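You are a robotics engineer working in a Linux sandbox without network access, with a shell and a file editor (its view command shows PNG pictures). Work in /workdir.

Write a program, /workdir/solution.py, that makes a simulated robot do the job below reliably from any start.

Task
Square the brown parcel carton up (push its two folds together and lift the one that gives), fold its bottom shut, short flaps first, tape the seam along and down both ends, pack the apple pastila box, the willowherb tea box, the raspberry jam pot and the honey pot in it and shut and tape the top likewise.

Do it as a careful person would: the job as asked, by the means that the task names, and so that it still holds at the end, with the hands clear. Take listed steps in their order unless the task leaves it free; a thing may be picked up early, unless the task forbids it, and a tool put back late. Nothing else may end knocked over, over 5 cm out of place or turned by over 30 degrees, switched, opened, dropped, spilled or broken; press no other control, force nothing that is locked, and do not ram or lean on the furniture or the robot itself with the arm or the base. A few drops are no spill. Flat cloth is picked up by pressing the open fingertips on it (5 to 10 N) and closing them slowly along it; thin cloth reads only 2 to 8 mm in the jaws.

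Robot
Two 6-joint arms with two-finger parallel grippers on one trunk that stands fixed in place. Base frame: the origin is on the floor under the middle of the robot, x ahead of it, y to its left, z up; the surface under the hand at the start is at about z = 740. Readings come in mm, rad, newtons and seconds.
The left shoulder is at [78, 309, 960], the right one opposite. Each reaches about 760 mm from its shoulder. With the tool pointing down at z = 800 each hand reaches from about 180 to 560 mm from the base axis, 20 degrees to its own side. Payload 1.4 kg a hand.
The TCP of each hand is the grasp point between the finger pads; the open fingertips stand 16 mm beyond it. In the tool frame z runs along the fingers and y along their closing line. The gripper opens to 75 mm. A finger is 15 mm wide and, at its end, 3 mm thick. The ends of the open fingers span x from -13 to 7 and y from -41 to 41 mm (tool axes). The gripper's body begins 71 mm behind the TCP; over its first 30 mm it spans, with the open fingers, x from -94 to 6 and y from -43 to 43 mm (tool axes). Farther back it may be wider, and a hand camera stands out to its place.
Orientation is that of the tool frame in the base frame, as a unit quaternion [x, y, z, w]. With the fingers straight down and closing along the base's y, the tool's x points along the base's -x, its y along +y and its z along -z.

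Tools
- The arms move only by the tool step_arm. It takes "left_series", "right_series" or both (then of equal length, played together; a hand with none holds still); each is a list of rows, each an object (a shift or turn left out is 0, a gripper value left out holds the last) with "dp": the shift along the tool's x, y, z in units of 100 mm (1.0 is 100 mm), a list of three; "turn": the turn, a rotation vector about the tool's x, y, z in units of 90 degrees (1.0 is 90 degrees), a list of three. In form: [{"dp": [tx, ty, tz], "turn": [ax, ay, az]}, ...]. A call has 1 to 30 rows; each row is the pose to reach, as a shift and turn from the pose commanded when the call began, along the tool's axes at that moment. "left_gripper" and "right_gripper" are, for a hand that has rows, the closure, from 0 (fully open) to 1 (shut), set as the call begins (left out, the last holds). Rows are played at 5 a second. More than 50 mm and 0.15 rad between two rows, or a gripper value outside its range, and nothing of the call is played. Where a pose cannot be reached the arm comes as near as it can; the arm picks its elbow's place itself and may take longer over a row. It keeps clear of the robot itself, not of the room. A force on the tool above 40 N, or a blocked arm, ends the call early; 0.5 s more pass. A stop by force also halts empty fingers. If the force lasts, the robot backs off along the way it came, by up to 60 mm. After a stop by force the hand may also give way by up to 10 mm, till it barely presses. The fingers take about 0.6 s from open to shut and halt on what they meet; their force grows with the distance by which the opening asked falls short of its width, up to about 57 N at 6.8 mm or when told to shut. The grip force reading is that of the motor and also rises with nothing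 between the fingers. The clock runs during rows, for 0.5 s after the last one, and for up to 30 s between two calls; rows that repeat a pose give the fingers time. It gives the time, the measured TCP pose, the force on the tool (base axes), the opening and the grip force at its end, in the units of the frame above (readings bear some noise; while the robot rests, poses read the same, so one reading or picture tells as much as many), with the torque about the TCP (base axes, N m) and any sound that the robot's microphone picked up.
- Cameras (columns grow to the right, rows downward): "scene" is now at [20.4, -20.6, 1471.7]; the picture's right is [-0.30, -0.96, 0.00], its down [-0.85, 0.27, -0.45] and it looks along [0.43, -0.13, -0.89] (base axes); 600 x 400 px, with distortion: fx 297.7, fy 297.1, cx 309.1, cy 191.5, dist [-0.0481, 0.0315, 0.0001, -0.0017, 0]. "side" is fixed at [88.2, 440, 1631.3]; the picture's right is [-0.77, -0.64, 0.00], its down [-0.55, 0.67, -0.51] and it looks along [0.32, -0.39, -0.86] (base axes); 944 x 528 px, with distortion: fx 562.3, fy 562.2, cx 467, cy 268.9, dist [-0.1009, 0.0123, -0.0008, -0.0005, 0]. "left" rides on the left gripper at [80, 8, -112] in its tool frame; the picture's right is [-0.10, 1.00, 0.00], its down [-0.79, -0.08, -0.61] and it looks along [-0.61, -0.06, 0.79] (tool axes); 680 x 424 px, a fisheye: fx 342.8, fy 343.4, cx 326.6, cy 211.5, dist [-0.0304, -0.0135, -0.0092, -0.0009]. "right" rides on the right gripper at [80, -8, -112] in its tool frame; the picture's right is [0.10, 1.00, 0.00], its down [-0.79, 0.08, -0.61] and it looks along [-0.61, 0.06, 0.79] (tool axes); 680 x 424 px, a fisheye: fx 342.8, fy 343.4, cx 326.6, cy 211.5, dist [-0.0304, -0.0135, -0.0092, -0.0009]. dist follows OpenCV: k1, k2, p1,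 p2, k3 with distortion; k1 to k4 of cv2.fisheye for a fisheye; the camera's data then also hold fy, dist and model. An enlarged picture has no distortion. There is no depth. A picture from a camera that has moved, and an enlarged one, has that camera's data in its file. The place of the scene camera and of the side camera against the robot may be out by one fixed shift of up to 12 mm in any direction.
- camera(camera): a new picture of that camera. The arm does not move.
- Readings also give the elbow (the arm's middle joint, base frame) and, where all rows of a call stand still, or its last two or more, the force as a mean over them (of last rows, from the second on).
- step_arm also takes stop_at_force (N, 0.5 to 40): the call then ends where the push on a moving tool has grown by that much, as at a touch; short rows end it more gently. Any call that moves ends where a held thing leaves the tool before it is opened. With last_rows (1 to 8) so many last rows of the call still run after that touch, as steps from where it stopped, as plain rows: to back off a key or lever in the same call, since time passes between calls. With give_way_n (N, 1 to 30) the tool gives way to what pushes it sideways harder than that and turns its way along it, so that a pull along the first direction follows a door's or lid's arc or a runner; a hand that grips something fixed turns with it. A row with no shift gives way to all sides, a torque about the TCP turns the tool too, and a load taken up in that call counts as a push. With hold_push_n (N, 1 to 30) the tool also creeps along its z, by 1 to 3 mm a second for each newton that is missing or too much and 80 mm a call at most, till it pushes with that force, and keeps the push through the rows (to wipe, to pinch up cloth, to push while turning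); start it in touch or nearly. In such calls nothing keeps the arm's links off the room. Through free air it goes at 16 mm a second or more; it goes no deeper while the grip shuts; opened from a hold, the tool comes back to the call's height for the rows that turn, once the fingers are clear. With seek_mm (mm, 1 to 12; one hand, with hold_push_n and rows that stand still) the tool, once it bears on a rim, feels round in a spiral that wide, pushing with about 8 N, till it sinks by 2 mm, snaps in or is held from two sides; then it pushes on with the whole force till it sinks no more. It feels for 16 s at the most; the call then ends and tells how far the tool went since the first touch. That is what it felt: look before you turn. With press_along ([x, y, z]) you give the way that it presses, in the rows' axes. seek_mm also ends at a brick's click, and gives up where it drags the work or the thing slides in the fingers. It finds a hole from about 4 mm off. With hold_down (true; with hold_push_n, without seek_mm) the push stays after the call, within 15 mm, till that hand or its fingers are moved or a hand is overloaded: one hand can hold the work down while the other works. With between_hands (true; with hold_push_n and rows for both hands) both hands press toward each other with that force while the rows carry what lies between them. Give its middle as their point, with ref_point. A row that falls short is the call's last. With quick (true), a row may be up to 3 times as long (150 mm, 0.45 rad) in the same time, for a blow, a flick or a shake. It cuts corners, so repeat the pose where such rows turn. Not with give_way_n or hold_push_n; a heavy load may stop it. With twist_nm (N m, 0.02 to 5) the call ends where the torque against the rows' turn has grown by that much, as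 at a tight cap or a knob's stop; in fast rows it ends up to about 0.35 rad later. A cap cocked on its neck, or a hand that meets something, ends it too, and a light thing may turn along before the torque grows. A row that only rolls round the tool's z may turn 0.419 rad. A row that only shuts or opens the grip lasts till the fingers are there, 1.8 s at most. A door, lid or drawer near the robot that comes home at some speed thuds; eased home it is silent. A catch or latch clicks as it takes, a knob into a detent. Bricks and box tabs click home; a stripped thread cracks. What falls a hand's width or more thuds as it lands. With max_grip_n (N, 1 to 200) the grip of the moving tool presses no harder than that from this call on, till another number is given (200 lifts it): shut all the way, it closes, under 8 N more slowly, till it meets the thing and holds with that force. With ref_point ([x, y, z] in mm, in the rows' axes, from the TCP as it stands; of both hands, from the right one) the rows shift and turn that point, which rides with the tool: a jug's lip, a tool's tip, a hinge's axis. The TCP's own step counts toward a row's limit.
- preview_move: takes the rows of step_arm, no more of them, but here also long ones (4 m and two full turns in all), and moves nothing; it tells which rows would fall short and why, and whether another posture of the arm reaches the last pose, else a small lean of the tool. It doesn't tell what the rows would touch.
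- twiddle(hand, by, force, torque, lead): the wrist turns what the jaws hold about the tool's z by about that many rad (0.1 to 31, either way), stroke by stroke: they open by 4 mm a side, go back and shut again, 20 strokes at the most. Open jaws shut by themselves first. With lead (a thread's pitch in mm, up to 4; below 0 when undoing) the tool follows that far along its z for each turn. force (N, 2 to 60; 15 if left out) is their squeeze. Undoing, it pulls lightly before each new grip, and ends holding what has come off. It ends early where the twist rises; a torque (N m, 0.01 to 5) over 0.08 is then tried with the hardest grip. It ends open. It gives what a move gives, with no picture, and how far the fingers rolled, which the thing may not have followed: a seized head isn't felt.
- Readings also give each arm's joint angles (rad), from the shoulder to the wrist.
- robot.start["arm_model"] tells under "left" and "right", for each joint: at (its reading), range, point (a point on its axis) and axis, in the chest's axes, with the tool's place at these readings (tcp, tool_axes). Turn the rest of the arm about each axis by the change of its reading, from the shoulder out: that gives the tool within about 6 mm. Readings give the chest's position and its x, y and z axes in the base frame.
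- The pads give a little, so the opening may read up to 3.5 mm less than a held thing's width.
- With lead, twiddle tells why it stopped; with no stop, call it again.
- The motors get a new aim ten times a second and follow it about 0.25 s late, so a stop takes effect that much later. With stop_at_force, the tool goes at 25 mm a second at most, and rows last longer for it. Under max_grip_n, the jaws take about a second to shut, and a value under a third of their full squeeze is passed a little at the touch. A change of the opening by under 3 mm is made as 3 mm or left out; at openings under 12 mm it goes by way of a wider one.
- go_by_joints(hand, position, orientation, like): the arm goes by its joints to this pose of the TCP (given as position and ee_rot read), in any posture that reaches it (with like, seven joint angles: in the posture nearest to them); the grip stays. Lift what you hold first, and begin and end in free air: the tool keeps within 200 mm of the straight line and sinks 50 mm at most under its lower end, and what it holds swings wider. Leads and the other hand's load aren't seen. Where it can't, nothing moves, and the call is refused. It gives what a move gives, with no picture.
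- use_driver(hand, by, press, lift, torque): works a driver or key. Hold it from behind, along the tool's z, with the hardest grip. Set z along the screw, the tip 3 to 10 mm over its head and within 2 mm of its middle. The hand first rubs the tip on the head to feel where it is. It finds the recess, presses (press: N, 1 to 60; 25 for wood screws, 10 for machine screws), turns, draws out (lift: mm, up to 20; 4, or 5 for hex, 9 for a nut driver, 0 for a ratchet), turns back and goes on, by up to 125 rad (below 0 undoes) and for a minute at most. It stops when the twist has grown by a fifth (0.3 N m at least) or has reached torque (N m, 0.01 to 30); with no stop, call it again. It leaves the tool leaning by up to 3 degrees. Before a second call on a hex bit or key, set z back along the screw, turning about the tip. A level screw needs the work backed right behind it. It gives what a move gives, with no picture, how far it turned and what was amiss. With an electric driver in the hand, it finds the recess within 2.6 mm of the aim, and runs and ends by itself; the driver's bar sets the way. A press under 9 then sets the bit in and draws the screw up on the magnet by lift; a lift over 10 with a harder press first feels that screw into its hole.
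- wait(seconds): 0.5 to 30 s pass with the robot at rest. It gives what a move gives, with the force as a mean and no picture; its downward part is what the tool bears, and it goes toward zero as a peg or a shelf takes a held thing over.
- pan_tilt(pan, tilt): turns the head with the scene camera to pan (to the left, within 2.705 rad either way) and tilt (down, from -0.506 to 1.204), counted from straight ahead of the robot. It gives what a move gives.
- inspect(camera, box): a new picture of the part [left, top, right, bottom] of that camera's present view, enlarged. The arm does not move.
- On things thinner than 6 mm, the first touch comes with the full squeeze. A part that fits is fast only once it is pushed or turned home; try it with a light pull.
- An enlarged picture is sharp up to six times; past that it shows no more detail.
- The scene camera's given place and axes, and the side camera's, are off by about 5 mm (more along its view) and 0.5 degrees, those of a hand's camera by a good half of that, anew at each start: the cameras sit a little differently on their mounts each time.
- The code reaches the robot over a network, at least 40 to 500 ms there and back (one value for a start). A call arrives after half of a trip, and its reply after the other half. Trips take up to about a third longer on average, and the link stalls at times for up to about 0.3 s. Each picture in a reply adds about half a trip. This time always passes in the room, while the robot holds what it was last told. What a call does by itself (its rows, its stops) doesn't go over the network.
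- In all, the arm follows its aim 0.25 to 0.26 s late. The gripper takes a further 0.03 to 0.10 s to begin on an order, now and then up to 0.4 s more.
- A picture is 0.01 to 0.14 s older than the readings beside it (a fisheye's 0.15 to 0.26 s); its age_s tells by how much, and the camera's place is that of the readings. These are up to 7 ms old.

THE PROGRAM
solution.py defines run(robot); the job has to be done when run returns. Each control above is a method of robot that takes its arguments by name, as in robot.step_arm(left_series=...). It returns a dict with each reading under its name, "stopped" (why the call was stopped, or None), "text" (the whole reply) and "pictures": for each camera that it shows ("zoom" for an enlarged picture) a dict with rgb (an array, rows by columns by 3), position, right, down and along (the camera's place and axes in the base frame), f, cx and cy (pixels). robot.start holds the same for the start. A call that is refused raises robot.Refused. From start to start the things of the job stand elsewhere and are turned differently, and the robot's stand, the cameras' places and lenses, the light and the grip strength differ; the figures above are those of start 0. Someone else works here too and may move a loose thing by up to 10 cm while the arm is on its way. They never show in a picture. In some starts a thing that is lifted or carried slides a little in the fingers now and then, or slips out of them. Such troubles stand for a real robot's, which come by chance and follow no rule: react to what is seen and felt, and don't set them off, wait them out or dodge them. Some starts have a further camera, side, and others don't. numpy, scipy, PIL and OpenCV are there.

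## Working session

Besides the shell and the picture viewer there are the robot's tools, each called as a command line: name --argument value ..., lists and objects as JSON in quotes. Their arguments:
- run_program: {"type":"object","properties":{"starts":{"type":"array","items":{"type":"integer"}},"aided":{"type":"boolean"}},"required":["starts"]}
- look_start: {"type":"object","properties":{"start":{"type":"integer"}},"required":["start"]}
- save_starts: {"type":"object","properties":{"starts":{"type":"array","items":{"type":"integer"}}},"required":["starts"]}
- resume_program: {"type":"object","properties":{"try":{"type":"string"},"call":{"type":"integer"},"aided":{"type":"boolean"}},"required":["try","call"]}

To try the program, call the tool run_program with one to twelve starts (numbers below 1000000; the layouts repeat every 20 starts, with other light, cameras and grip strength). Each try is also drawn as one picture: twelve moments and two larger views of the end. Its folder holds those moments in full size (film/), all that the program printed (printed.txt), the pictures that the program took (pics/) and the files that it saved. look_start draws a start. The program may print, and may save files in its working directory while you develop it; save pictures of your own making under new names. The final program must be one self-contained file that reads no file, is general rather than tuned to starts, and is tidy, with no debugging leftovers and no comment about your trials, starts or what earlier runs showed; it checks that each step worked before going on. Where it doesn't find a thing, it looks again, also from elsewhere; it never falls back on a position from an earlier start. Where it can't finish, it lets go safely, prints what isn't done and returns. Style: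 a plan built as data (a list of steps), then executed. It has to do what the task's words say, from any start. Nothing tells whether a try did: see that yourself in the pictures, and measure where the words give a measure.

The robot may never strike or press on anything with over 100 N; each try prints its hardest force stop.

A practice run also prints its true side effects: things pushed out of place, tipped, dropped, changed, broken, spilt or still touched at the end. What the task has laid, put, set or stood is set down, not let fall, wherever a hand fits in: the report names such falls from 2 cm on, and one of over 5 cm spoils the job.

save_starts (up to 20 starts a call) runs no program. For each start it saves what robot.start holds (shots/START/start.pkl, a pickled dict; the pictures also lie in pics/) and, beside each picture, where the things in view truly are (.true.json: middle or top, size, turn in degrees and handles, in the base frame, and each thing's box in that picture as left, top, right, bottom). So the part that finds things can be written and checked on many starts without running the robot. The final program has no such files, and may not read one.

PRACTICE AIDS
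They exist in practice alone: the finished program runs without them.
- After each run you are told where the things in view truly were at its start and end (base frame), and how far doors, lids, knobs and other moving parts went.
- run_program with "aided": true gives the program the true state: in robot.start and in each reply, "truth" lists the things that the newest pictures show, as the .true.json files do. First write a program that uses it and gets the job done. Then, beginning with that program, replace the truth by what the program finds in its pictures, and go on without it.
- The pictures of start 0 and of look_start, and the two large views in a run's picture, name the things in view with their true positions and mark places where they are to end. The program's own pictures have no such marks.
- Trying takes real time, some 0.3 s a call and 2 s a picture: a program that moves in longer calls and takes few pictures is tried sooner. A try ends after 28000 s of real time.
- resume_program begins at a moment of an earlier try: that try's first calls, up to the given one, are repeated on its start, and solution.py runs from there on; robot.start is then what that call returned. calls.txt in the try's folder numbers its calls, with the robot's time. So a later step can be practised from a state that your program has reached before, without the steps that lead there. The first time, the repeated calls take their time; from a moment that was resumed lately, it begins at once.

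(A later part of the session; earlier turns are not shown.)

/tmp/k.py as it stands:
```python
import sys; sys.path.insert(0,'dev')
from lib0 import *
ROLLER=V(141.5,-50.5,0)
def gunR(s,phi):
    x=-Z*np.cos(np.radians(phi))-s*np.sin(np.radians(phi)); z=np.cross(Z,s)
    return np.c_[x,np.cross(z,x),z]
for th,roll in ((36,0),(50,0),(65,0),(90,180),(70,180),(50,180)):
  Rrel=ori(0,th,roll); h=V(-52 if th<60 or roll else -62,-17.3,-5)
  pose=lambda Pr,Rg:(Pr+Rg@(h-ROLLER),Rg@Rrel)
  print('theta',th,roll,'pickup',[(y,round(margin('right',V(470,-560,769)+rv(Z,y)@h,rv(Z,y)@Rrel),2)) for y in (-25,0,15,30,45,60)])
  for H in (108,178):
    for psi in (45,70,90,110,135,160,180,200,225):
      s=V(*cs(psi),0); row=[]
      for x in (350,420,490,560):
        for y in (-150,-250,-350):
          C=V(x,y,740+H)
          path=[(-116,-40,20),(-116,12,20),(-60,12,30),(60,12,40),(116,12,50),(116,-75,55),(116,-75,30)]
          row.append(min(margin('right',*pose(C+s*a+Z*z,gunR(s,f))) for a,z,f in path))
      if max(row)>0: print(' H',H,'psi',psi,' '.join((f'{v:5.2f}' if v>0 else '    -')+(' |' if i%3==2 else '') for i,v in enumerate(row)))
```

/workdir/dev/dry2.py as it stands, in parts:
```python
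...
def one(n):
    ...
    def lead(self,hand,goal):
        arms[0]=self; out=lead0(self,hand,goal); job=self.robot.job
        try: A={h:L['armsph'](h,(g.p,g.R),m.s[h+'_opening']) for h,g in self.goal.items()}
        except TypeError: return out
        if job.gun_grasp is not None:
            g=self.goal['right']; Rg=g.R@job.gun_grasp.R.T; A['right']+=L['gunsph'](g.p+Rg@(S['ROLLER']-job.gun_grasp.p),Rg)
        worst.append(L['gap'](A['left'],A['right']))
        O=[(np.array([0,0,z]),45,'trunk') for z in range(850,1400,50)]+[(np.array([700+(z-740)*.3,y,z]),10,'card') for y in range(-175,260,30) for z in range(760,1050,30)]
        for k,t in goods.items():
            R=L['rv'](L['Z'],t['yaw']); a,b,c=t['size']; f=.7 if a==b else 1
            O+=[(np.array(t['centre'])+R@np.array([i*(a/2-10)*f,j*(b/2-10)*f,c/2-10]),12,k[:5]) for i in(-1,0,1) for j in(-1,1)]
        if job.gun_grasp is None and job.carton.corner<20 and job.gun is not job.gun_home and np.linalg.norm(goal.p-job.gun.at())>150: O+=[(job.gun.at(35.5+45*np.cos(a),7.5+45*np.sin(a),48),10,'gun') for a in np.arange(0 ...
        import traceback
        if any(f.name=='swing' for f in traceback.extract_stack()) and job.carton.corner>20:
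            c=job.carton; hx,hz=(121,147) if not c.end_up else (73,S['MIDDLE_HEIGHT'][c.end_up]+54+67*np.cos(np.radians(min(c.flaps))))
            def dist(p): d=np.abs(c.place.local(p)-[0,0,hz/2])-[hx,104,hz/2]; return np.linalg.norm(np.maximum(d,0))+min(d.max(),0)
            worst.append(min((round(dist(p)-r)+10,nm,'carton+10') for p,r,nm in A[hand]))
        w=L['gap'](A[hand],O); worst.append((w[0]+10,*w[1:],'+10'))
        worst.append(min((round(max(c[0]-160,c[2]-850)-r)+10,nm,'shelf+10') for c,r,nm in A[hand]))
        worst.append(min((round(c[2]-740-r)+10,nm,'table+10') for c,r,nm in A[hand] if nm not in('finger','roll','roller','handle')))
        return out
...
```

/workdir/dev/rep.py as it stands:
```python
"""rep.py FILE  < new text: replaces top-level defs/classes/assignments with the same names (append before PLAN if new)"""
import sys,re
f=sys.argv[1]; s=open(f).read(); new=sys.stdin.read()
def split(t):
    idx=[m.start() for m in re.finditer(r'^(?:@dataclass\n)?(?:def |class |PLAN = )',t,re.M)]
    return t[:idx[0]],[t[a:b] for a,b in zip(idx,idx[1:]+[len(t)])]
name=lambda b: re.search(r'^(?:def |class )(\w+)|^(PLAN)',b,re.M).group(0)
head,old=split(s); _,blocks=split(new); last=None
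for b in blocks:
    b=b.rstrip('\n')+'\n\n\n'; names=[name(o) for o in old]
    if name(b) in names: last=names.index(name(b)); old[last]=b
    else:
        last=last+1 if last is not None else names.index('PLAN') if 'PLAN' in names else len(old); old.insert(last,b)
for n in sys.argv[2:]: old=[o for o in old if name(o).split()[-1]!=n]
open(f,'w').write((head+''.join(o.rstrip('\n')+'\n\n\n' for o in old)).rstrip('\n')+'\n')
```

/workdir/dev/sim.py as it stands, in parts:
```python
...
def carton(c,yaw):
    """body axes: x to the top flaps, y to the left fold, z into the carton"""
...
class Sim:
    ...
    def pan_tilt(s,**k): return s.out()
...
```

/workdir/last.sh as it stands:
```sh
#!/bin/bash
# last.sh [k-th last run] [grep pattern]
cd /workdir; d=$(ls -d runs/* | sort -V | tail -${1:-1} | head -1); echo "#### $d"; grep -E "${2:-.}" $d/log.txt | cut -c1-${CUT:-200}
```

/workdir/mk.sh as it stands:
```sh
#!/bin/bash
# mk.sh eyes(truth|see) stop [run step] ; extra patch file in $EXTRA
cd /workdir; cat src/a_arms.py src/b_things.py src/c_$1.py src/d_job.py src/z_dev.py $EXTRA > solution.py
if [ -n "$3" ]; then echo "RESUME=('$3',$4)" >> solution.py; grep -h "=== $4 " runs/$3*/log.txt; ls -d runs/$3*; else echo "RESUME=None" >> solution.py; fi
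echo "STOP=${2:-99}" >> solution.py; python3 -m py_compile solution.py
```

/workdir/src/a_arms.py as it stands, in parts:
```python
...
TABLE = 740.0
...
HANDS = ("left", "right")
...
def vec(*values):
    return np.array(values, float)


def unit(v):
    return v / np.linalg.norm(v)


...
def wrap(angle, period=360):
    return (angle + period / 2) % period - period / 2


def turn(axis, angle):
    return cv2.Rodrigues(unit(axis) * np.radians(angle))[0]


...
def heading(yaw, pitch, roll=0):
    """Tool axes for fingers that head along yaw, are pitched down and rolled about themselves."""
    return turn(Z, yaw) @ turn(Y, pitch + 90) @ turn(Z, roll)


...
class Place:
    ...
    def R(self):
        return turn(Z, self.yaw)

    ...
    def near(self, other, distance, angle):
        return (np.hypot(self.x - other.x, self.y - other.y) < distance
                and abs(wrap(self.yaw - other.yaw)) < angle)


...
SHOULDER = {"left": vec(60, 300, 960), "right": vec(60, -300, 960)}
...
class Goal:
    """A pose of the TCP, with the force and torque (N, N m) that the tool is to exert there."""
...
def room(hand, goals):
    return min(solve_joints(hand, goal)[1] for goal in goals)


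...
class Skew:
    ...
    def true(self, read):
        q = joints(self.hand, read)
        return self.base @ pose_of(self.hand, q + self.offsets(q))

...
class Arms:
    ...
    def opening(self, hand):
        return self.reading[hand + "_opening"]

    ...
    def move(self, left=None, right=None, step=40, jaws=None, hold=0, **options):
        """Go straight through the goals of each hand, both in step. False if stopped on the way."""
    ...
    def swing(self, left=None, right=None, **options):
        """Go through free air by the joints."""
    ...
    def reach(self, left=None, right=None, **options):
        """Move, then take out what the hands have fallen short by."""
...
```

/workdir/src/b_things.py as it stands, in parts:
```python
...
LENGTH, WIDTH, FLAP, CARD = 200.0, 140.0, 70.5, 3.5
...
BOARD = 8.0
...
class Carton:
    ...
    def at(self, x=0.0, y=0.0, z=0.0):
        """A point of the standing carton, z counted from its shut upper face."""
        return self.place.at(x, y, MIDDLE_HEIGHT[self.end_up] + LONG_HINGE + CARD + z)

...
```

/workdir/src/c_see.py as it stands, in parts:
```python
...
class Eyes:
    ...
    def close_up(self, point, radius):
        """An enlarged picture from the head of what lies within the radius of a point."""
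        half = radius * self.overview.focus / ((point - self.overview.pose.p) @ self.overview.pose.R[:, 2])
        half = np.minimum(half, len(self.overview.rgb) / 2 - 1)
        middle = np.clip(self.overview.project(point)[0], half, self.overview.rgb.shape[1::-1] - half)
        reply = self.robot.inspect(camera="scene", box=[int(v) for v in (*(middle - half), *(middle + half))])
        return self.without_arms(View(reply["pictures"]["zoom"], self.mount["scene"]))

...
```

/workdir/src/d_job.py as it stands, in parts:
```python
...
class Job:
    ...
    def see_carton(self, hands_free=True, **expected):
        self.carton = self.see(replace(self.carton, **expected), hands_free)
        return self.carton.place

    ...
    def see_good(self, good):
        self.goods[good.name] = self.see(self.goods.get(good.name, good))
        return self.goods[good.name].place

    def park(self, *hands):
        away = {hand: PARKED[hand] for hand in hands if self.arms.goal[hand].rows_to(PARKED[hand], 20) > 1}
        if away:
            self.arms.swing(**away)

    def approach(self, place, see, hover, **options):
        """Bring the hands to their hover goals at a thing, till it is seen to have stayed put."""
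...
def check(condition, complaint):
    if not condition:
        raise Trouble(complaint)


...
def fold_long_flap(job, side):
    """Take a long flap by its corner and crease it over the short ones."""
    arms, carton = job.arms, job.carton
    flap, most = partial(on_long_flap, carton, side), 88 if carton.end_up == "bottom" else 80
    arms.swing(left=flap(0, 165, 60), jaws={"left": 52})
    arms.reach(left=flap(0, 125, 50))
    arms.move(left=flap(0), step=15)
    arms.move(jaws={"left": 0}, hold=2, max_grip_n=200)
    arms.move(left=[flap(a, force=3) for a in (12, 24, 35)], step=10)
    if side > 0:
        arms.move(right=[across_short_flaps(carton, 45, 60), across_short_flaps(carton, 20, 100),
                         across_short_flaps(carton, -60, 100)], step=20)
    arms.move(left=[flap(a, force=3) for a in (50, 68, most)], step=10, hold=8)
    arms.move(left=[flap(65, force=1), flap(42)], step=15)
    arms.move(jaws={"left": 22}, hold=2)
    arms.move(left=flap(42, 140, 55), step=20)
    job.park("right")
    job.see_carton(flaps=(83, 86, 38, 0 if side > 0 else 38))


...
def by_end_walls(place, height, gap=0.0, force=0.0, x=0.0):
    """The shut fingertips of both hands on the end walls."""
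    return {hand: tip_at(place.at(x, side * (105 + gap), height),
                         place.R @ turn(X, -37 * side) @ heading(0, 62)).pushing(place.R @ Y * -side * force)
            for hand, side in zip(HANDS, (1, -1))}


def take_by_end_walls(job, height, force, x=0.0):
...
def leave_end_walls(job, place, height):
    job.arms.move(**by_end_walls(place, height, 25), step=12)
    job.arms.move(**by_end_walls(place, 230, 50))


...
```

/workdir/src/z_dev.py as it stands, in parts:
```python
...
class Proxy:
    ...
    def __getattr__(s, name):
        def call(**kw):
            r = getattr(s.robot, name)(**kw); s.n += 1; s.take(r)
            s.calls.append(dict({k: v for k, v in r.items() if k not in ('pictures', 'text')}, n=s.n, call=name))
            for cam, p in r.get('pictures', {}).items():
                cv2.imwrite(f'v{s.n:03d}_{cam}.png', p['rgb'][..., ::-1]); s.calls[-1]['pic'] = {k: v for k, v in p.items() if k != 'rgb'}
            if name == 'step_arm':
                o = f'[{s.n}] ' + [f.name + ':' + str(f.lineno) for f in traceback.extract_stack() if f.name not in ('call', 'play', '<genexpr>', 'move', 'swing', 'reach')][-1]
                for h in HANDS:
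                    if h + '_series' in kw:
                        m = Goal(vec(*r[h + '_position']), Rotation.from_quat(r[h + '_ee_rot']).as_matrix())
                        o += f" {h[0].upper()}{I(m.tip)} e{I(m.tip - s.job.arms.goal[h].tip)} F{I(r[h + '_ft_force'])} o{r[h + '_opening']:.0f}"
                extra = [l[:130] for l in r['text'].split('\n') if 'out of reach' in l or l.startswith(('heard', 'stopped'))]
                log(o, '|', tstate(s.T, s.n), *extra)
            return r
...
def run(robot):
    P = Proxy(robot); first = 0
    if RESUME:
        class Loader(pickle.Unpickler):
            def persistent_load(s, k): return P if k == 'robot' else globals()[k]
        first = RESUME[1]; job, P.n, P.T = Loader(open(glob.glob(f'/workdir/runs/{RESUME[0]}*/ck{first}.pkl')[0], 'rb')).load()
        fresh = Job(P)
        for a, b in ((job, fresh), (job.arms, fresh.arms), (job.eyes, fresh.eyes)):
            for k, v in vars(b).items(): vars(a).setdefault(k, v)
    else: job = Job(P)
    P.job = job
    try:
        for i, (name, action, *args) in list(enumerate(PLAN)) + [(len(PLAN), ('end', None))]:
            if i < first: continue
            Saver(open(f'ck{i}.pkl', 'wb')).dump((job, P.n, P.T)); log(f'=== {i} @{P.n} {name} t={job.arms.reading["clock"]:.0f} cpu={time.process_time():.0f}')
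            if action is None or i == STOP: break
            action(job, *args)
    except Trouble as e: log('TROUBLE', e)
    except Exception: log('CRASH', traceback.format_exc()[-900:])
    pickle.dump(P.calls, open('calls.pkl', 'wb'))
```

```bash
cd /workdir && python3 - <<'E'
s=open('dev/dry2.py').read()
s=s.replace("job.gun is not job.gun_home and np.linalg.norm(goal.p-job.gun.at())>150: O+=[(job.gun.at(","job.gun_home and job.gun.place is not job.gun_home and np.linalg.norm(goal.p-job.gun.place.at())>150: O+=[(job.gun.place.at(")
open('dev/dry2.py','w').write(s)
E
sed -i 's/c_truth/c_see/' dev/k.py
./mk.sh see 99 && time python3 dev/dry2.py 2
```

```text
START 2
   !! gap (14, 'plate', 'gun', '+10')    [36] open_carton:910 L(405,-
   !! gap (16, 'plate', 'gun', '+10')    [37] open_carton:910 L(405,-
   !! gap (16, 'plate', 'gun', '+10')    [38] open_carton:910 L(405,-
   !! gap (23, 'plate', 'gun', '+10')    [39] open_carton:915 L(405,-
   !! gap (21, 'heel', 'shelf+10')    [54] stand_carton:1227 L(268
   !! gap (21, 'heel', 'shelf+10')    [55] stand_carton:1227 L(268
   !! gap (24, 'heel', 'shelf+10')    [56] stand_carton:1228 L(312
   !! gap (19, 'finger', 'carton+10')    [64] approach:800 R(415,-93,
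   !! gap (13, 'finger', 'carton+10')    [71] fold_right_flap:987 L(4
=== 13 @124 tape down its left end t=301 cpu=6
   !! gap (21, 'heel', 'shelf+10')    [156] stand_carton:1227 L(26
   !! gap (21, 'heel', 'shelf+10')    [157] stand_carton:1227 L(26
   !! gap (24, 'heel', 'shelf+10')    [158] stand_carton:1228 L(31
   !! reach left (518,136,877) q(-24,63,32,85,90,62) -0.00    [166] approach:800 L(518,136
   !! gap (15, 'heel', 'willo', '+10')    [169] pick_good:1154 L(530,1
   !! gap (15, 'heel', 'willo', '+10')    [170] pick_good:1155 L(530,1
   !! reach left (530,130,831) q(-24,69,32,80,90,62) -0.01    [171] pick_good:1156 L(530,1
   !! reach left (495,121,885) q(-27,63,31,89,90,53) -0.06    [172] pack_good:1170 L(342,8
   !! reach left (341,47,954) q(-44,57,32,107,87,5) -0.35    [173] pack_good:1171 L(314,-
   !! reach left (327,-81,952) q(-59,56,31,94,77,-3) -0.31    [174] pack_good:1172 L(345,-
   !! reach left (342,-108,957) q(-59,57,30,94,77,-3) -0.61    [175] pack_good:1172 L(345,-
   !! reach left (343,-107,946) q(-59,58,30,92,77,-3) -0.56    [176] pack_good:1173 L(350,-
   !! reach left (347,-87,799) q(-58,73,32,76,77,-1) -0.01    [178] pack_good:1177 L(345,-
   !! reach left (354,-75,958) q(-56,56,30,94,78,-3) -0.43    [179] park:794 L(282,482,964
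   !! reach left (411,89,931) q(-27,53,41,93,100,2) -0.10    [185] pack_good:1170 L(333,9
   !! reach left (340,77,981) q(-40,54,32,113,89,13) -0.45    [186] pack_good:1171 L(355,-
   !! reach left (371,-144,996) q(-60,51,31,86,89,88) -0.35    [187] pack_good:1172 L(373,-
   !! reach left (371,-144,996) q(-60,51,31,86,89,88) -0.35    [188] pack_good:1172 L(373,-
   !! reach left (372,-145,984) q(-60,53,31,85,90,88) -0.30    [189] pack_good:1173 L(399,-
   !! reach left (397,-158,837) q(-58,69,32,68,90,89) -0.00    [191] pack_good:1177 L(373,-
   !! reach left (387,-110,995) q(-56,51,31,87,89,84) -0.21    [192] park:794 L(282,482,964
   !! reach left (410,134,935) q(-26,46,53,89,90,3) -0.02    [198] pack_good:1170 L(333,9
   !! reach left (335,73,981) q(-40,54,32,113,90,2) -0.45    [199] pack_good:1171 L(317,-
   !! reach left (336,-167,996) q(-55,52,30,86,91,-87) -0.35    [200] pack_good:1172 L(338,-
   !! reach left (336,-167,996) q(-55,52,30,86,91,-87) -0.35    [201] pack_good:1172 L(338,-
   !! reach left (336,-168,984) q(-55,53,31,85,91,-87) -0.30    [202] pack_good:1173 L(340,-
   !! reach left (338,-196,837) q(-56,69,32,68,90,-89) -0.01    [204] pack_good:1177 L(338,-
   !! reach left (352,-136,995) q(-51,51,31,87,91,-84) -0.22    [205] park:794 L(282,482,964
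   !! reach left (526,168,894) q(-20,61,32,87,90,66) -0.02    [206] approach:800 L(526,168
   !! reach left (526,168,894) q(-20,61,32,87,90,66) -0.02    [207] approach:804 L(526,168
   !! reach left (541,163,886) q(-20,63,31,86,90,66) -0.14    [208] pick_good:1153 L(613,1
   !! reach left (613,136,847) q(-20,69,29,82,90,66) -0.78    [209] pick_good:1153 L(613,1
   !! reach left (613,136,838) q(-20,70,29,81,90,66) -0.76    [210] pick_good:1154 L(613,1
   !! reach left (613,136,809) q(-20,72,30,78,90,66) -0.71    [211] pick_good:1155 L(613,1
   !! reach left (613,136,823) q(-20,71,30,79,90,66) -0.73    [212] pick_good:1156 L(613,1
   !! reach left (576,135,911) q(-22,62,30,90,90,61) -0.70    [213] pack_good:1170 L(334,8
   !! reach left (323,49,980) q(-43,53,32,111,93,7) -0.42    [214] pack_good:1171 L(274,-
   !! reach left (296,-88,984) q(-55,53,30,97,101,2) -0.35    [215] pack_good:1172 L(313,-
   !! reach left (315,-115,992) q(-55,54,30,97,101,2) -0.68    [216] pack_good:1172 L(313,-
   !! reach left (314,-115,980) q(-55,55,30,96,101,2) -0.62    [217] pack_good:1173 L(290,-
   !! reach left (296,-108,860) q(-56,66,31,83,101,0) -0.03    [219] pack_good:1177 L(313,-
   !! reach left (302,-100,984) q(-55,53,30,95,99,-4) -0.40    [220] approach:800 L(261,-13
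   !! gap (-15, 'cam', 'shelf+10')    [221] take_by_end_walls:1191
   !! gap (-15, 'cam', 'shelf+10')    [222] take_by_end_walls:1191
   !! gap (-15, 'cam', 'shelf+10')    [223] take_by_end_walls:1192
   !! gap (-15, 'cam', 'shelf+10')    [224] take_by_end_walls:1193
   !! gap (-15, 'cam', 'shelf+10')    [225] shift_carton:1034 L(42
   !! gap (14, 'finger', 'carton+10')    [236] fold_right_flap:987 L(
=== 33 @290 tape down its left end t=690 cpu=11
=== 35 @309 end t=744 cpu=12

real	0m12.297s
user	0m12.294s
sys	0m0.107s
```

```bash
cd /workdir && python3 dev/rep.py src/d_job.py <<'E'
def leaning(lean):
    """The turn that makes an upright thing lean toward x and y by these angles."""
    return turn(Y, lean[0]) @ turn(X, -lean[1])


def holding(good, foot, yaw, lean):
    """The left hand about a good that stands on its foot, both leaning alike."""
    return Goal(foot + leaning(lean) @ Z * good.grip_height, leaning(lean) @ heading(yaw, 90))


def pick_good(job, good):
    """Grip it gently from above, with the hand as upright as the arm's reach allows."""
    arms = job.arms

    def grip(place, height=0.0):
        point = place.at(z=BOARD + good.grip_height + height)
        upright = heading(-20 if good.round else wrap(place.yaw, 180) - 90, 90)
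        goals = [Goal(point, leaning(unit((SHOULDER["left"] - point)[:2]) * lean) @ upright) for lean in range(0, 40, 2)]
        return max(goals, key=lambda goal: min(room("left", [goal]), 0.1))

    job.park(*HANDS)
    place = job.approach(job.see_good(good), partial(job.see_good, good), lambda at: {"left": grip(at, 105)},
                         jaws={"left": good.size[0] + 22})
    arms.reach(left=grip(place, 42), step=20)
    arms.move(left=grip(place), step=12)
    arms.move(jaws={"left": 0}, hold=5, max_grip_n=good.squeeze)
    arms.move(left=grip(place, 100), step=15)
    check(abs(arms.opening("left") - good.size[0]) < 7, f"the {good.name} is not in the hand")


def pack_good(job, good):
    """Lower it into its corner of the carton, leaning so that the hand clears the flaps."""
    arms, place = job.arms, job.see_carton(False)

    def slot(height, inward=0.0):
        foot = place.at(*vec(*good.slot) * (1 - inward), 2 * CARD + height)
        goals = [holding(good, foot, place.yaw + good.hand_yaw, place.R[:2, :2] @ good.lean + lean * vec(-0.6, 0.8))
                 for lean in range(0, 40, 2)]
        return max(goals, key=lambda goal: min(room("left", [goal]), 0.08))

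    arms.swing(left=holding(good, vec(370, 60, TABLE + 205), -45, (-16, 13)))
    arms.swing(left=slot(195, 0.4))
    arms.reach(left=slot(185, 0.4))
    arms.move(left=[slot(150, 0.35), slot(120, 0.25), slot(90, 0.1), slot(50), slot(15), slot(-1)], step=12)
    check(abs(arms.opening("left") - good.size[0]) < 7, f"the {good.name} has slipped out of the hand")
    arms.move(jaws={"left": good.size[0] + 10}, hold=3)
    del job.goods[good.name]
    arms.move(left=[slot(40), slot(80, 0.2), slot(120, 0.4), slot(185, 0.4)], step=20)


def shift_carton(job, to, force):
    """Slide the standing carton between the hands, unless it stands near enough."""
    height = 88
    for _ in range(3):
        if job.carton.place.near(to, 12, 5):
            return
        take_by_end_walls(job, height, force)
        job.arms.move(**by_end_walls(to, height + 3, 0, force), step=10)
        leave_end_walls(job, to, height)
        job.see_carton(place=to)
E
./mk.sh see 99 && time python3 dev/dry2.py 2 | cut -c1-110
```

```text
START 2
   !! gap (14, 'plate', 'gun', '+10')    [36] open_carton:910 L(405,-
   !! gap (16, 'plate', 'gun', '+10')    [37] open_carton:910 L(405,-
   !! gap (16, 'plate', 'gun', '+10')    [38] open_carton:910 L(405,-
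   !! gap (23, 'plate', 'gun', '+10')    [39] open_carton:915 L(405,-
   !! gap (21, 'heel', 'shelf+10')    [54] stand_carton:1226 L(268
   !! gap (21, 'heel', 'shelf+10')    [55] stand_carton:1226 L(268
   !! gap (24, 'heel', 'shelf+10')    [56] stand_carton:1227 L(312
   !! gap (19, 'finger', 'carton+10')    [64] approach:800 R(415,-93,
   !! gap (13, 'finger', 'carton+10')    [71] fold_right_flap:987 L(4
=== 13 @124 tape down its left end t=301 cpu=6
   !! gap (21, 'heel', 'shelf+10')    [156] stand_carton:1226 L(26
   !! gap (21, 'heel', 'shelf+10')    [157] stand_carton:1226 L(26
   !! gap (24, 'heel', 'shelf+10')    [158] stand_carton:1227 L(31
   !! gap (15, 'heel', 'willo', '+10')    [169] pick_good:1153 L(531,1
   !! gap (15, 'heel', 'willo', '+10')    [170] pick_good:1154 L(531,1
   !! gap (14, 'finger', 'carton+10')    [232] fold_right_flap:987 L(
=== 33 @286 tape down its left end t=684 cpu=12
=== 35 @305 end t=738 cpu=13

real	0m13.273s
user	0m13.159s
sys	0m0.161s
```

```bash
cd /workdir && ./mk.sh see 11
```

```text
(no output)
```

run_program --starts '[0,1,2,3]' --aided true

```text
start 0: the program ran to its end; ended at 265 s after 144 calls; force stops 0; side effects: none; picture: runs/061_start0/film.png
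truly, at the start (base frame, mm): brown parcel carton middle [466.0, -163.0, 742.0], turned -114.0 degrees; apple pastila box middle [515.0, 89.0, 765.0], turned -97.0 degrees; brown parcel carton inside top [425.0, -145.0, 813.0], turned -114.0 degrees; willowherb tea box middle [599.0, 78.0, 783.0], turned -97.0 degrees; raspberry jam pot middle [434.0, 144.0, 785.0], turned -97.0 degrees; honey pot middle [423.0, 57.0, 785.0], turned -97.0 degrees; brown parcel carton back bottom flap middle [330.0, -256.0, 751.0], turned to 0.0 degrees (shut 90.0, open 0.0); brown parcel carton front bottom flap middle [387.0, -128.0, 742.0], turned to 0.0 degrees (shut 90.0, open 0.0); brown parcel carton right bottom flap middle [322.0, -285.0, 744.0], turned to -0.0 degrees (shut 90.0, open 0.0); brown parcel carton left bottom flap middle [403.0, -102.0, 748.0], turned to 0.0 degrees (shut 90.0, open 0.0); brown parcel carton back wall middle [410.0, -291.0, 751.0], turned to 178.0 degrees (shut 90.0, open 0.0); brown parcel carton left wall middle [478.0, -136.0, 748.0], turned to 2.0 degrees (shut 90.0, open 0.0); brown parcel carton back top flap middle [489.0, -326.0, 751.0], turned to 0.0 degrees (shut 90.0, open 0.0); brown parcel carton front top flap middle [545.0, -198.0, 742.0], turned to 0.0 degrees (shut 90.0, open 0.0); brown parcel carton left top flap middle [553.0, -169.0, 748.0], turned to 0.0 degrees (shut 90.0, open 0.0); parcel goods board middle [508.0, 90.0, 744.0], turned -97.0 degrees
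truly, at the end (base frame, mm): brown parcel carton middle [351.0, -197.0, 861.0], turned -90.0 degrees; apple pastila box middle [515.0, 89.0, 765.0], turned -97.0 degrees; brown parcel carton inside top [423.0, -197.0, 906.0], turned -90.0 degrees; willowherb tea box middle [599.0, 78.0, 783.0], turned -97.0 degrees; raspberry jam pot middle [434.0, 144.0, 785.0], turned -97.0 degrees; honey pot middle [423.0, 57.0, 785.0], turned -97.0 degrees; brown parcel carton left bottom flap middle [423.0, -131.0, 911.0], turned to 85.9 degrees (shut 90.0, open 0.0); brown parcel carton right bottom flap middle [424.0, -263.0, 912.0], turned to 84.7 degrees (shut 90.0, open 0.0); brown parcel carton left wall middle [423.0, -95.0, 861.0], turned to 89.4 degrees (shut 90.0, open 0.0); brown parcel carton right wall middle [424.0, -299.0, 861.0], turned to 89.4 degrees (shut 90.0, open 0.0); brown parcel carton front bottom flap middle [373.0, -197.0, 940.0], turned to 37.6 degrees (shut 90.0, open 0.0); brown parcel carton back bottom flap middle [478.0, -198.0, 943.0], turned to 28.9 degrees (shut 90.0, open 0.0); brown parcel carton left top flap middle [423.0, -95.0, 779.0], turned to 0.0 degrees (shut 90.0, open 0.0); brown parcel carton right top flap middle [423.0, -299.0, 779.0], turned to -0.0 degrees (shut 90.0, open 0.0); brown parcel carton back wall middle [495.0, -198.0, 861.0], turned to 90.6 degrees (shut 90.0, open 0.0); brown parcel carton front top flap middle [352.0, -197.0, 775.0], turned to 1.0 degrees (shut 90.0, open 0.0)
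truly, parts that move: brown parcel carton back bottom flap turns from 90 (shut) to 0 (open) degrees: 0 at the start, -4.8 to 70.9 on the way, 28.9 at the end; brown parcel carton front bottom flap turns from 90 (shut) to 0 (open) degrees: 0 at the start, -17.8 to 75.7 on the way, 37.6 at the end; brown parcel carton right bottom flap turns from 90 (shut) to 0 (open) degrees: -0 at the start, -0 to 99.2 on the way, 84.7 at the end; brown parcel carton left bottom flap turns from 90 (shut) to 0 (open) degrees: 0 at the start, -0.1 to 103.7 on the way, 85.9 at the end; brown parcel carton back wall turns from 90 (shut) to 0 (open) degrees: 178 at the start, 45 to 178 on the way, 90.6 at the end; brown parcel carton left wall turns from 90 (shut) to 0 (open) degrees: 2 at the start, 2 to 135 on the way, 89.4 at the end; brown parcel carton back top flap turns from 90 (shut) to 0 (open) degrees: 0 at the start, 0 to 3.3 on the way, 0.9 at the end; brown parcel carton front top flap turns from 90 (shut) to 0 (open) degrees: 0 at the start, 0 to 2 on the way, 1 at the end

start 1: the program ran to its end; ended at 282 s after 147 calls; force stops 0; side effects: none; picture: runs/061_start1/film.png
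truly, at the start (base frame, mm): brown parcel carton middle [449.0, -173.0, 742.0], turned -90.0 degrees; apple pastila box middle [503.0, 98.0, 765.0], turned -104.0 degrees; brown parcel carton inside top [404.0, -173.0, 813.0], turned -90.0 degrees; willowherb tea box middle [584.0, 79.0, 783.0], turned -104.0 degrees; raspberry jam pot middle [428.0, 162.0, 785.0], turned -104.0 degrees; honey pot middle [407.0, 76.0, 785.0], turned -104.0 degrees; brown parcel carton left bottom flap middle [366.0, -143.0, 748.0], turned to 0.0 degrees (shut 90.0, open 0.0); brown parcel carton front bottom flap middle [362.0, -173.0, 742.0], turned to 0.0 degrees (shut 90.0, open 0.0); brown parcel carton left wall middle [449.0, -143.0, 748.0], turned to 2.0 degrees (shut 90.0, open 0.0); brown parcel carton back bottom flap middle [362.0, -313.0, 751.0], turned to 0.0 degrees (shut 90.0, open 0.0); brown parcel carton back wall middle [448.0, -313.0, 751.0], turned to 178.0 degrees (shut 90.0, open 0.0); brown parcel carton left top flap middle [531.0, -143.0, 748.0], turned to 0.0 degrees (shut 90.0, open 0.0); brown parcel carton front top flap middle [535.0, -174.0, 742.0], turned to 0.0 degrees (shut 90.0, open 0.0); brown parcel carton back top flap middle [535.0, -313.0, 751.0], turned to 0.0 degrees (shut 90.0, open 0.0); parcel goods board middle [495.0, 100.0, 744.0], turned -104.0 degrees
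truly, at the end (base frame, mm): brown parcel carton middle [353.0, -196.0, 861.0], turned -91.0 degrees; apple pastila box middle [503.0, 98.0, 765.0], turned -104.0 degrees; brown parcel carton inside top [425.0, -197.0, 906.0], turned -91.0 degrees; willowherb tea box middle [584.0, 79.0, 783.0], turned -104.0 degrees; raspberry jam pot middle [428.0, 162.0, 785.0], turned -104.0 degrees; honey pot middle [407.0, 76.0, 785.0], turned -104.0 degrees; brown parcel carton right bottom flap middle [424.0, -263.0, 911.0], turned to 85.1 degrees (shut 90.0, open 0.0); brown parcel carton left bottom flap middle [425.0, -131.0, 911.0], turned to 85.0 degrees (shut 90.0, open 0.0); brown parcel carton left wall middle [426.0, -95.0, 861.0], turned to 89.9 degrees (shut 90.0, open 0.0); brown parcel carton right wall middle [424.0, -299.0, 861.0], turned to 89.9 degrees (shut 90.0, open 0.0); brown parcel carton front bottom flap middle [371.0, -196.0, 943.0], turned to 30.9 degrees (shut 90.0, open 0.0); brown parcel carton back bottom flap middle [476.0, -197.0, 941.0], turned to 35.8 degrees (shut 90.0, open 0.0); brown parcel carton left top flap middle [426.0, -96.0, 779.0], turned to 1.3 degrees (shut 90.0, open 0.0); brown parcel carton right top flap middle [424.0, -299.0, 779.0], turned to 0.0 degrees (shut 90.0, open 0.0); brown parcel carton back wall middle [497.0, -198.0, 861.0], turned to 90.1 degrees (shut 90.0, open 0.0); brown parcel carton front top flap middle [353.0, -196.0, 775.0], turned to 0.8 degrees (shut 90.0, open 0.0)
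truly, parts that move: brown parcel carton left bottom flap turns from 90 (shut) to 0 (open) degrees: 0 at the start, -0.1 to 104.5 on the way, 85 at the end; brown parcel carton front bottom flap turns from 90 (shut) to 0 (open) degrees: 0 at the start, -2.3 to 49.5 on the way, 30.9 at the end; brown parcel carton left wall turns from 90 (shut) to 0 (open) degrees: 2 at the start, 2 to 135 on the way, 89.9 at the end; brown parcel carton back bottom flap turns from 90 (shut) to 0 (open) degrees: 0 at the start, -2.4 to 76.9 on the way, 35.8 at the end; brown parcel carton back wall turns from 90 (shut) to 0 (open) degrees: 178 at the start, 45 to 178 on the way, 90.1 at the end; brown parcel carton left top flap turns from 90 (shut) to 0 (open) degrees: 0 at the start, 0 to 1.4 on the way, 1.3 at the end; brown parcel carton front top flap turns from 90 (shut) to 0 (open) degrees: 0 at the start, -6.3 to 1.5 on the way, 0.8 at the end; brown parcel carton back top flap turns from 90 (shut) to 0 (open) degrees: 0 at the start, 0 to 3.8 on the way, 0.5 at the end

start 2: the program ran to its end; ended at 274 s after 142 calls; force stops 0; side effects: none; picture: runs/061_start2/film.png
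truly, at the start (base frame, mm): brown parcel carton middle [441.0, -173.0, 742.0], turned -102.0 degrees; apple pastila box middle [530.0, 130.0, 765.0], turned -86.0 degrees; brown parcel carton inside top [398.0, -164.0, 813.0], turned -102.0 degrees; willowherb tea box middle [613.0, 136.0, 783.0], turned -86.0 degrees; raspberry jam pot middle [439.0, 168.0, 785.0], turned -86.0 degrees; honey pot middle [445.0, 80.0, 785.0], turned -86.0 degrees; brown parcel carton left bottom flap middle [367.0, -127.0, 748.0], turned to 0.0 degrees (shut 90.0, open 0.0); brown parcel carton front bottom flap middle [357.0, -155.0, 742.0], turned to 0.0 degrees (shut 90.0, open 0.0); brown parcel carton back bottom flap middle [328.0, -292.0, 751.0], turned to 0.0 degrees (shut 90.0, open 0.0); brown parcel carton left wall middle [448.0, -144.0, 748.0], turned to 2.0 degrees (shut 90.0, open 0.0); brown parcel carton right bottom flap middle [326.0, -323.0, 744.0], turned to -0.0 degrees (shut 90.0, open 0.0); brown parcel carton back wall middle [412.0, -310.0, 751.0], turned to 178.0 degrees (shut 90.0, open 0.0); brown parcel carton right wall middle [406.0, -340.0, 744.0], turned to 2.0 degrees (shut 90.0, open 0.0); brown parcel carton left top flap middle [528.0, -161.0, 748.0], turned to 0.0 degrees (shut 90.0, open 0.0); brown parcel carton front top flap middle [526.0, -191.0, 742.0], turned to 0.0 degrees (shut 90.0, open 0.0); parcel goods board middle [522.0, 129.0, 744.0], turned -86.0 degrees
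truly, at the end (base frame, mm): brown parcel carton middle [352.0, -194.0, 861.0], turned -90.0 degrees; apple pastila box middle [530.0, 130.0, 765.0], turned -86.0 degrees; brown parcel carton inside top [424.0, -194.0, 906.0], turned -90.0 degrees; willowherb tea box middle [613.0, 136.0, 783.0], turned -86.0 degrees; raspberry jam pot middle [439.0, 168.0, 785.0], turned -86.0 degrees; honey pot middle [445.0, 80.0, 785.0], turned -86.0 degrees; brown parcel carton left bottom flap middle [424.0, -128.0, 911.0], turned to 84.8 degrees (shut 90.0, open 0.0); brown parcel carton right bottom flap middle [424.0, -260.0, 911.0], turned to 84.9 degrees (shut 90.0, open 0.0); brown parcel carton left wall middle [424.0, -92.0, 861.0], turned to 89.9 degrees (shut 90.0, open 0.0); brown parcel carton right wall middle [424.0, -296.0, 861.0], turned to 89.9 degrees (shut 90.0, open 0.0); brown parcel carton front bottom flap middle [368.0, -194.0, 944.0], turned to 25.9 degrees (shut 90.0, open 0.0); brown parcel carton back bottom flap middle [476.0, -194.0, 942.0], turned to 34.4 degrees (shut 90.0, open 0.0); brown parcel carton left top flap middle [424.0, -92.0, 779.0], turned to 0.0 degrees (shut 90.0, open 0.0); brown parcel carton right top flap middle [424.0, -296.0, 779.0], turned to 0.0 degrees (shut 90.0, open 0.0); brown parcel carton back wall middle [496.0, -194.0, 861.0], turned to 90.1 degrees (shut 90.0, open 0.0); brown parcel carton front top flap middle [353.0, -194.0, 775.0], turned to 0.8 degrees (shut 90.0, open 0.0)
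truly, parts that move: brown parcel carton left bottom flap turns from 90 (shut) to 0 (open) degrees: 0 at the start, -0.3 to 103.1 on the way, 84.8 at the end; brown parcel carton front bottom flap turns from 90 (shut) to 0 (open) degrees: 0 at the start, -2.5 to 49.3 on the way, 25.9 at the end; brown parcel carton back bottom flap turns from 90 (shut) to 0 (open) degrees: 0 at the start, -3.3 to 77.5 on the way, 34.4 at the end; brown parcel carton left wall turns from 90 (shut) to 0 (open) degrees: 2 at the start, 2 to 135 on the way, 89.9 at the end; brown parcel carton right bottom flap turns from 90 (shut) to 0 (open) degrees: -0 at the start, -0 to 96.8 on the way, 84.9 at the end; brown parcel carton back wall turns from 90 (shut) to 0 (open) degrees: 178 at the start, 45 to 178 on the way, 90.1 at the end; brown parcel carton right wall turns from 90 (shut) to 0 (open) degrees: 2 at the start, 2 to 135 on the way, 89.9 at the end; brown parcel carton left top flap turns from 90 (shut) to 0 (open) degrees: 0 at the start, 0 to 0 on the way, 0 at the end

start 3: the program ran to its end; ended at 264 s after 146 calls; force stops 0; side effects: none; picture: runs/061_start3/film.png
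truly, at the start (base frame, mm): brown parcel carton middle [425.0, -174.0, 742.0], turned -101.0 degrees; apple pastila box middle [518.0, 111.0, 765.0], turned -83.0 degrees; brown parcel carton inside top [381.0, -166.0, 813.0], turned -101.0 degrees; willowherb tea box middle [601.0, 121.0, 783.0], turned -83.0 degrees; raspberry jam pot middle [425.0, 144.0, 785.0], turned -83.0 degrees; honey pot middle [436.0, 56.0, 785.0], turned -83.0 degrees; brown parcel carton front bottom flap middle [340.0, -158.0, 742.0], turned to 0.0 degrees (shut 90.0, open 0.0); brown parcel carton left bottom flap middle [349.0, -129.0, 748.0], turned to 0.0 degrees (shut 90.0, open 0.0); brown parcel carton back bottom flap middle [314.0, -296.0, 751.0], turned to 0.0 degrees (shut 90.0, open 0.0); brown parcel carton left wall middle [430.0, -144.0, 748.0], turned to 2.0 degrees (shut 90.0, open 0.0); brown parcel carton back wall middle [399.0, -312.0, 751.0], turned to 178.0 degrees (shut 90.0, open 0.0); brown parcel carton left top flap middle [511.0, -160.0, 748.0], turned to 0.0 degrees (shut 90.0, open 0.0); brown parcel carton front top flap middle [510.0, -190.0, 742.0], turned to 0.0 degrees (shut 90.0, open 0.0); brown parcel carton back top flap middle [484.0, -327.0, 751.0], turned to 0.0 degrees (shut 90.0, open 0.0); parcel goods board middle [510.0, 110.0, 744.0], turned -83.0 degrees
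truly, at the end (base frame, mm): brown parcel carton middle [349.0, -195.0, 861.0], turned -90.0 degrees; apple pastila box middle [518.0, 111.0, 765.0], turned -83.0 degrees; brown parcel carton inside top [420.0, -196.0, 906.0], turned -90.0 degrees; willowherb tea box middle [601.0, 121.0, 783.0], turned -83.0 degrees; raspberry jam pot middle [425.0, 144.0, 785.0], turned -83.0 degrees; honey pot middle [436.0, 56.0, 785.0], turned -83.0 degrees; brown parcel carton left bottom flap middle [421.0, -130.0, 911.0], turned to 84.9 degrees (shut 90.0, open 0.0); brown parcel carton right bottom flap middle [420.0, -262.0, 911.0], turned to 85.4 degrees (shut 90.0, open 0.0); brown parcel carton left wall middle [421.0, -94.0, 861.0], turned to 89.7 degrees (shut 90.0, open 0.0); brown parcel carton right wall middle [420.0, -298.0, 861.0], turned to 89.7 degrees (shut 90.0, open 0.0); brown parcel carton front bottom flap middle [364.0, -195.0, 944.0], turned to 25.7 degrees (shut 90.0, open 0.0); brown parcel carton back bottom flap middle [471.0, -196.0, 941.0], turned to 36.7 degrees (shut 90.0, open 0.0); brown parcel carton left top flap middle [421.0, -95.0, 779.0], turned to 1.3 degrees (shut 90.0, open 0.0); brown parcel carton back wall middle [492.0, -196.0, 861.0], turned to 90.3 degrees (shut 90.0, open 0.0); brown parcel carton right top flap middle [420.0, -298.0, 779.0], turned to 0.0 degrees (shut 90.0, open 0.0); brown parcel carton front top flap middle [349.0, -195.0, 775.0], turned to 0.5 degrees (shut 90.0, open 0.0)
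truly, parts that move: brown parcel carton front bottom flap turns from 90 (shut) to 0 (open) degrees: 0 at the start, -1.9 to 49.2 on the way, 25.7 at the end; brown parcel carton left bottom flap turns from 90 (shut) to 0 (open) degrees: 0 at the start, 0 to 104.1 on the way, 84.9 at the end; brown parcel carton back bottom flap turns from 90 (shut) to 0 (open) degrees: 0 at the start, -3.6 to 77.4 on the way, 36.7 at the end; brown parcel carton left wall turns from 90 (shut) to 0 (open) degrees: 2 at the start, 2 to 135 on the way, 89.7 at the end; brown parcel carton back wall turns from 90 (shut) to 0 (open) degrees: 178 at the start, 45 to 178 on the way, 90.3 at the end; brown parcel carton left top flap turns from 90 (shut) to 0 (open) degrees: 0 at the start, 0 to 1.3 on the way, 1.3 at the end; brown parcel carton front top flap turns from 90 (shut) to 0 (open) degrees: 0 at the start, -6.6 to 1.5 on the way, 0.5 at the end; brown parcel carton back top flap turns from 90 (shut) to 0 (open) degrees: 0 at the start, 0 to 5.3 on the way, 0.6 at the end
```

```bash
cd /workdir && ./last.sh 3 | cut -d' ' -f1,3- | sed -n '/lay the tape/,$p' | cut -c1-150 | sed -n '/fold the right/,$p'
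```

```text
=== @102 fold the right bottom flap t=206 cpu=6
[103] L(433,-51,950) e(8,-3,-10) F(-2,2,-1) o60 R(436,-340,1020) e(-4,-1,-5) F(-3,2,-1) o0 | c(361,-197,861) y3 t90 lb56 lw88
[104] L(436,-81,882) e(9,-6,-11) F(0,1,1) o60 R(436,-323,965) e(-3,0,-5) F(0,0,-1) o0 | c(361,-197,861) y3 t90 lb56 lw88
[105] L(435,-81,881) e(9,-6,-12) F(2,0,1) o60 | c(361,-197,861) y3 t90 lb56 lw88
[106] L(440,-99,883) e(12,-6,-10) F(-3,6,0) o60 R(434,-292,968) e(-3,2,-1) F(2,-5,1) o0 | c(366,-208,861) y7 t90 lb56 lw87 rb17
[107] L(439,-100,884) e(11,-7,-9) F(0,5,-1) o60 R(432,-269,954) e(-4,3,-6) F(3,-4,3) o0 | c(365,-209,861) y7 t90 lb56 lw87 rb42
[108] L(439,-99,882) e(11,-7,-11) F(-2,3,0) o60 R(431,-252,928) e(-4,-1,-10) F(0,-3,4) o0 | c(365,-209,861) y7 t90 lb56 lw87 rb74
[109] L(439,-97,880) e(11,-5,-13) F(-1,1,-1) o60 R(434,-249,907) e(0,-4,-3) F(-4,-2,5) o0 | c(369,-208,861) y6 t90 lb56 lw87 rb97
[110] L(429,-38,943) e(5,-5,-17) F(0,-1,-1) o60 R(421,-225,976) e(-3,3,-4) F(-1,1,-2) o0 | c(367,-202,861) y6 t90 lb56 lw87 rb49
[111] see carton (439,-200,7) err(1,-2,1) k86 f(56,54,0,0) 0.8/0.88
[112] R(419,-136,969) e(-1,4,-4) F(3,0,0) o0 | c(367,-202,861) y6 t90 lb56 lw87 rb49
[113] R(418,-135,970) e(-2,5,-3) F(0,1,1) o0 | c(367,-202,861) y6 t90 lb56 lw87 rb49
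[114] R(422,-136,939) e(2,8,27) F(-1,0,17) o0 | c(367,-201,861) y6 t90 lb66 lw87 rb75
=== @114 fold the far bottom flap t=227 cpu=6
[115] L(503,-36,959) e(12,-8,-13) F(-1,-1,1) o52 | c(367,-201,861) y6 t90 lb66 lw87 rb75
[116] L(508,-74,949) e(12,-7,-12) F(-2,2,0) o52 | c(367,-201,861) y6 t90 lb66 lw87 rb75
[117] L(508,-75,949) e(12,-7,-13) F(-3,2,-1) o52 | c(367,-201,861) y6 t90 lb66 lw87 rb75
[118] L(512,-130,946) e(10,-6,-10) F(-2,3,-1) o52 | c(367,-201,861) y6 t90 lb66 lw87 rb75
[119] L(511,-131,947) e(8,-7,-10) F(-2,3,0) o3 | c(368,-201,861) y6 t90 lb66 lw87 rb75
[120] L(488,-134,939) e(11,-7,-10) F(0,2,6) o3 | c(366,-202,861) y6 t90 bb34 lb86 lw87 rb96
[121] R(430,-261,1013) e(-4,0,-2) F(-2,1,-1) o0 | c(366,-203,861) y6 t90 bb34 lb81 lw87 rb88
[122] L(472,-146,929) e(14,-17,16) F(-4,3,11) o3 | c(376,-219,870) y6 t82 bb77 ft-6 lb88 lw88 rb89
[123] L(485,-140,936) e(12,-13,-9) F(0,-1,0) o2 | c(367,-217,862) y7 t90 bb44 lb85 lw89 rb87
[124] L(484,-140,935) e(12,-13,-9) F(0,0,-1) o22 | c(367,-217,861) y7 t90 bb38 lb84 lw89 rb86
[125] L(470,-67,933) e(13,-10,-19) F(2,-2,-2) o22 | c(367,-214,861) y8 t90 bb38 lb84 lw89 rb86
[126] R(185,-578,971) e(-6,-6,-3) F(2,-2,1) o0 | c(367,-214,861) y8 t90 bb38 lb84 lw89 rb86
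[127] see carton (439,-207,8) err(1,-1,0) k88 f(83,86,38,0) 1.0/0.92
=== @127 fold the near bottom flap t=250 cpu=6
[128] L(358,-60,956) e(13,-7,-16) F(2,0,0) o52 | c(367,-214,861) y8 t90 bb38 lb84 lw89 rb86
[129] L(364,-99,947) e(13,-6,-14) F(-2,3,1) o52 | c(367,-214,861) y8 t90 bb38 lb84 lw89 rb86
[130] L(373,-157,945) e(14,-7,-11) F(-1,2,0) o52 | c(367,-214,861) y8 t90 bb38 lb84 lw89 rb86
[131] L(373,-157,945) e(14,-7,-11) F(-1,2,0) o3 | c(375,-212,861) y8 t90 bb38 lb84 lw89 rb86
[132] L(398,-158,939) e(14,-12,-9) F(-3,2,4) o3 | c(379,-217,862) y8 t90 bb36 fb32 lb85 lw90 rb85
[133] L(446,-157,961) e(43,-14,48) F(2,2,10) o3 | c(399,-229,922) y11 t111 bb36 bt4 fb50 lb87 lw90 rb87
[134] L(404,-157,938) e(15,-12,-7) F(1,-2,0) o2 | c(382,-217,864) y8 t90 bb36 fb40 lb86 lw90 rb85
[135] L(402,-156,933) e(13,-10,-12) F(2,-1,0) o22 | c(383,-217,861) y7 t90 bb36 fb32 lb85 lw90 rb85
[136] L(398,-82,935) e(13,-9,-17) F(2,-2,0) o22 | c(383,-217,861) y7 t90 bb36 fb31 lb85 lw90 rb85
[137] see carton (455,-209,8) err(1,-1,1) k89 f(83,86,36,32) 0.9/0.90
=== @137 set the carton straight t=268 cpu=7
[138] L(444,-65,975) e(8,1,-16) F(0,0,-1) o0 R(472,-352,986) e(-3,1,-5) F(-3,3,-1) o0 | c(383,-217,861) y7 t90 bb36 fb31 lb85 lw90 rb85
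[139] see carton (455,-209,8) err(1,-1,1) k89 f(83,86,36,31) 1.0/0.90
[140] L(450,-95,815) e(11,-6,-13) F(1,0,1) o0 R(471,-329,825) e(0,1,-3) F(0,-1,1) o0 | c(383,-217,861) y7 t90 bb36 fb31 lb85 lw90 rb85
[141] L(445,-93,809) e(7,-3,-19) F(0,0,-1) o0 | c(383,-217,861) y7 t90 bb36 fb31 lb85 lw90 rb85
[142] L(450,-107,815) e(9,-2,-13) F(-1,4,1) o0 R(469,-317,821) e(0,-4,-7) F(2,-3,-1) o0 | c(386,-220,862) y7 t90 bb36 fb31 lb85 lw90 rb85
[143] L(450,-108,816) e(9,-3,-12) F(-3,7,2) o0 R(468,-316,822) e(0,-2,-6) F(3,-6,-2) o0 | c(386,-220,862) y7 t90 bb36 fb31 lb85 lw90 rb85
[144] L(437,-93,816) e(12,-3,-15) F(1,2,1) o0 R(426,-303,826) e(1,-3,-5) F(2,-6,-1) o0 | c(358,-195,864) y-1 t90 bb36 fb31 lb85 lw90 rb85
[145] L(431,-69,808) e(6,-4,-20) F(1,-2,-1) o0 R(424,-326,823) e(-1,-1,-5) F(0,0,-1) o0 | c(353,-196,861) y-1 t90 bb36 fb31 lb85 lw90 rb85
[146] L(429,-42,954) e(4,-2,-16) F(-2,0,-2) o0 R(426,-349,964) e(1,1,-6) F(1,0,-1) o0 | c(353,-196,861) y-1 t90 bb36 fb31 lb85 lw90 rb85
[147] see carton (425,-198,0) err(0,-1,1) k89 f(83,86,36,31) 1.0/0.88
=== @147 take the tape gun t=282 cpu=7
```

```bash
cd /workdir && python3 - <<'E'
s=open('src/z_dev.py').read()
s=s.replace("m = Goal(vec(*r[h + '_position']), Rotation.from_quat(r[h + '_ee_rot']).as_matrix())","m = s.job.arms.skew[h].true(Goal(vec(*r[h + '_position']), Rotation.from_quat(r[h + '_ee_rot']).as_matrix()))")
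s=s.replace("    pickle.dump(P.calls, open('calls.pkl', 'wb'))","    try: job.eyes.close_up(job.carton.place.at(z=90), 200); robot.pan_tilt(pan=2.6, tilt=-0.5)\n    except Exception: pass\n    pickle.dump(P.calls, open('calls.pkl', 'wb'))")
open('src/z_dev.py','w').write(s)
s=open('src/d_job.py').read()
s=s.replace("[flap(a, force=3) for a in (12, 24, 35)]","[flap(a, force=1 + a / 8) for a in (12, 24, 35)]").replace("[flap(a, force=3) for a in (50, 68, most)]","[flap(a, force=1 + a / 8) for a in (50, 68, most)]").replace("flap(65, force=1)","flap(65, force=5)")
open('src/d_job.py','w').write(s)
E
./mk.sh see 15 061_start2 9
```

```text
=== 9 @123 fold the near bottom flap t=244 cpu=6
runs/061_start2
```

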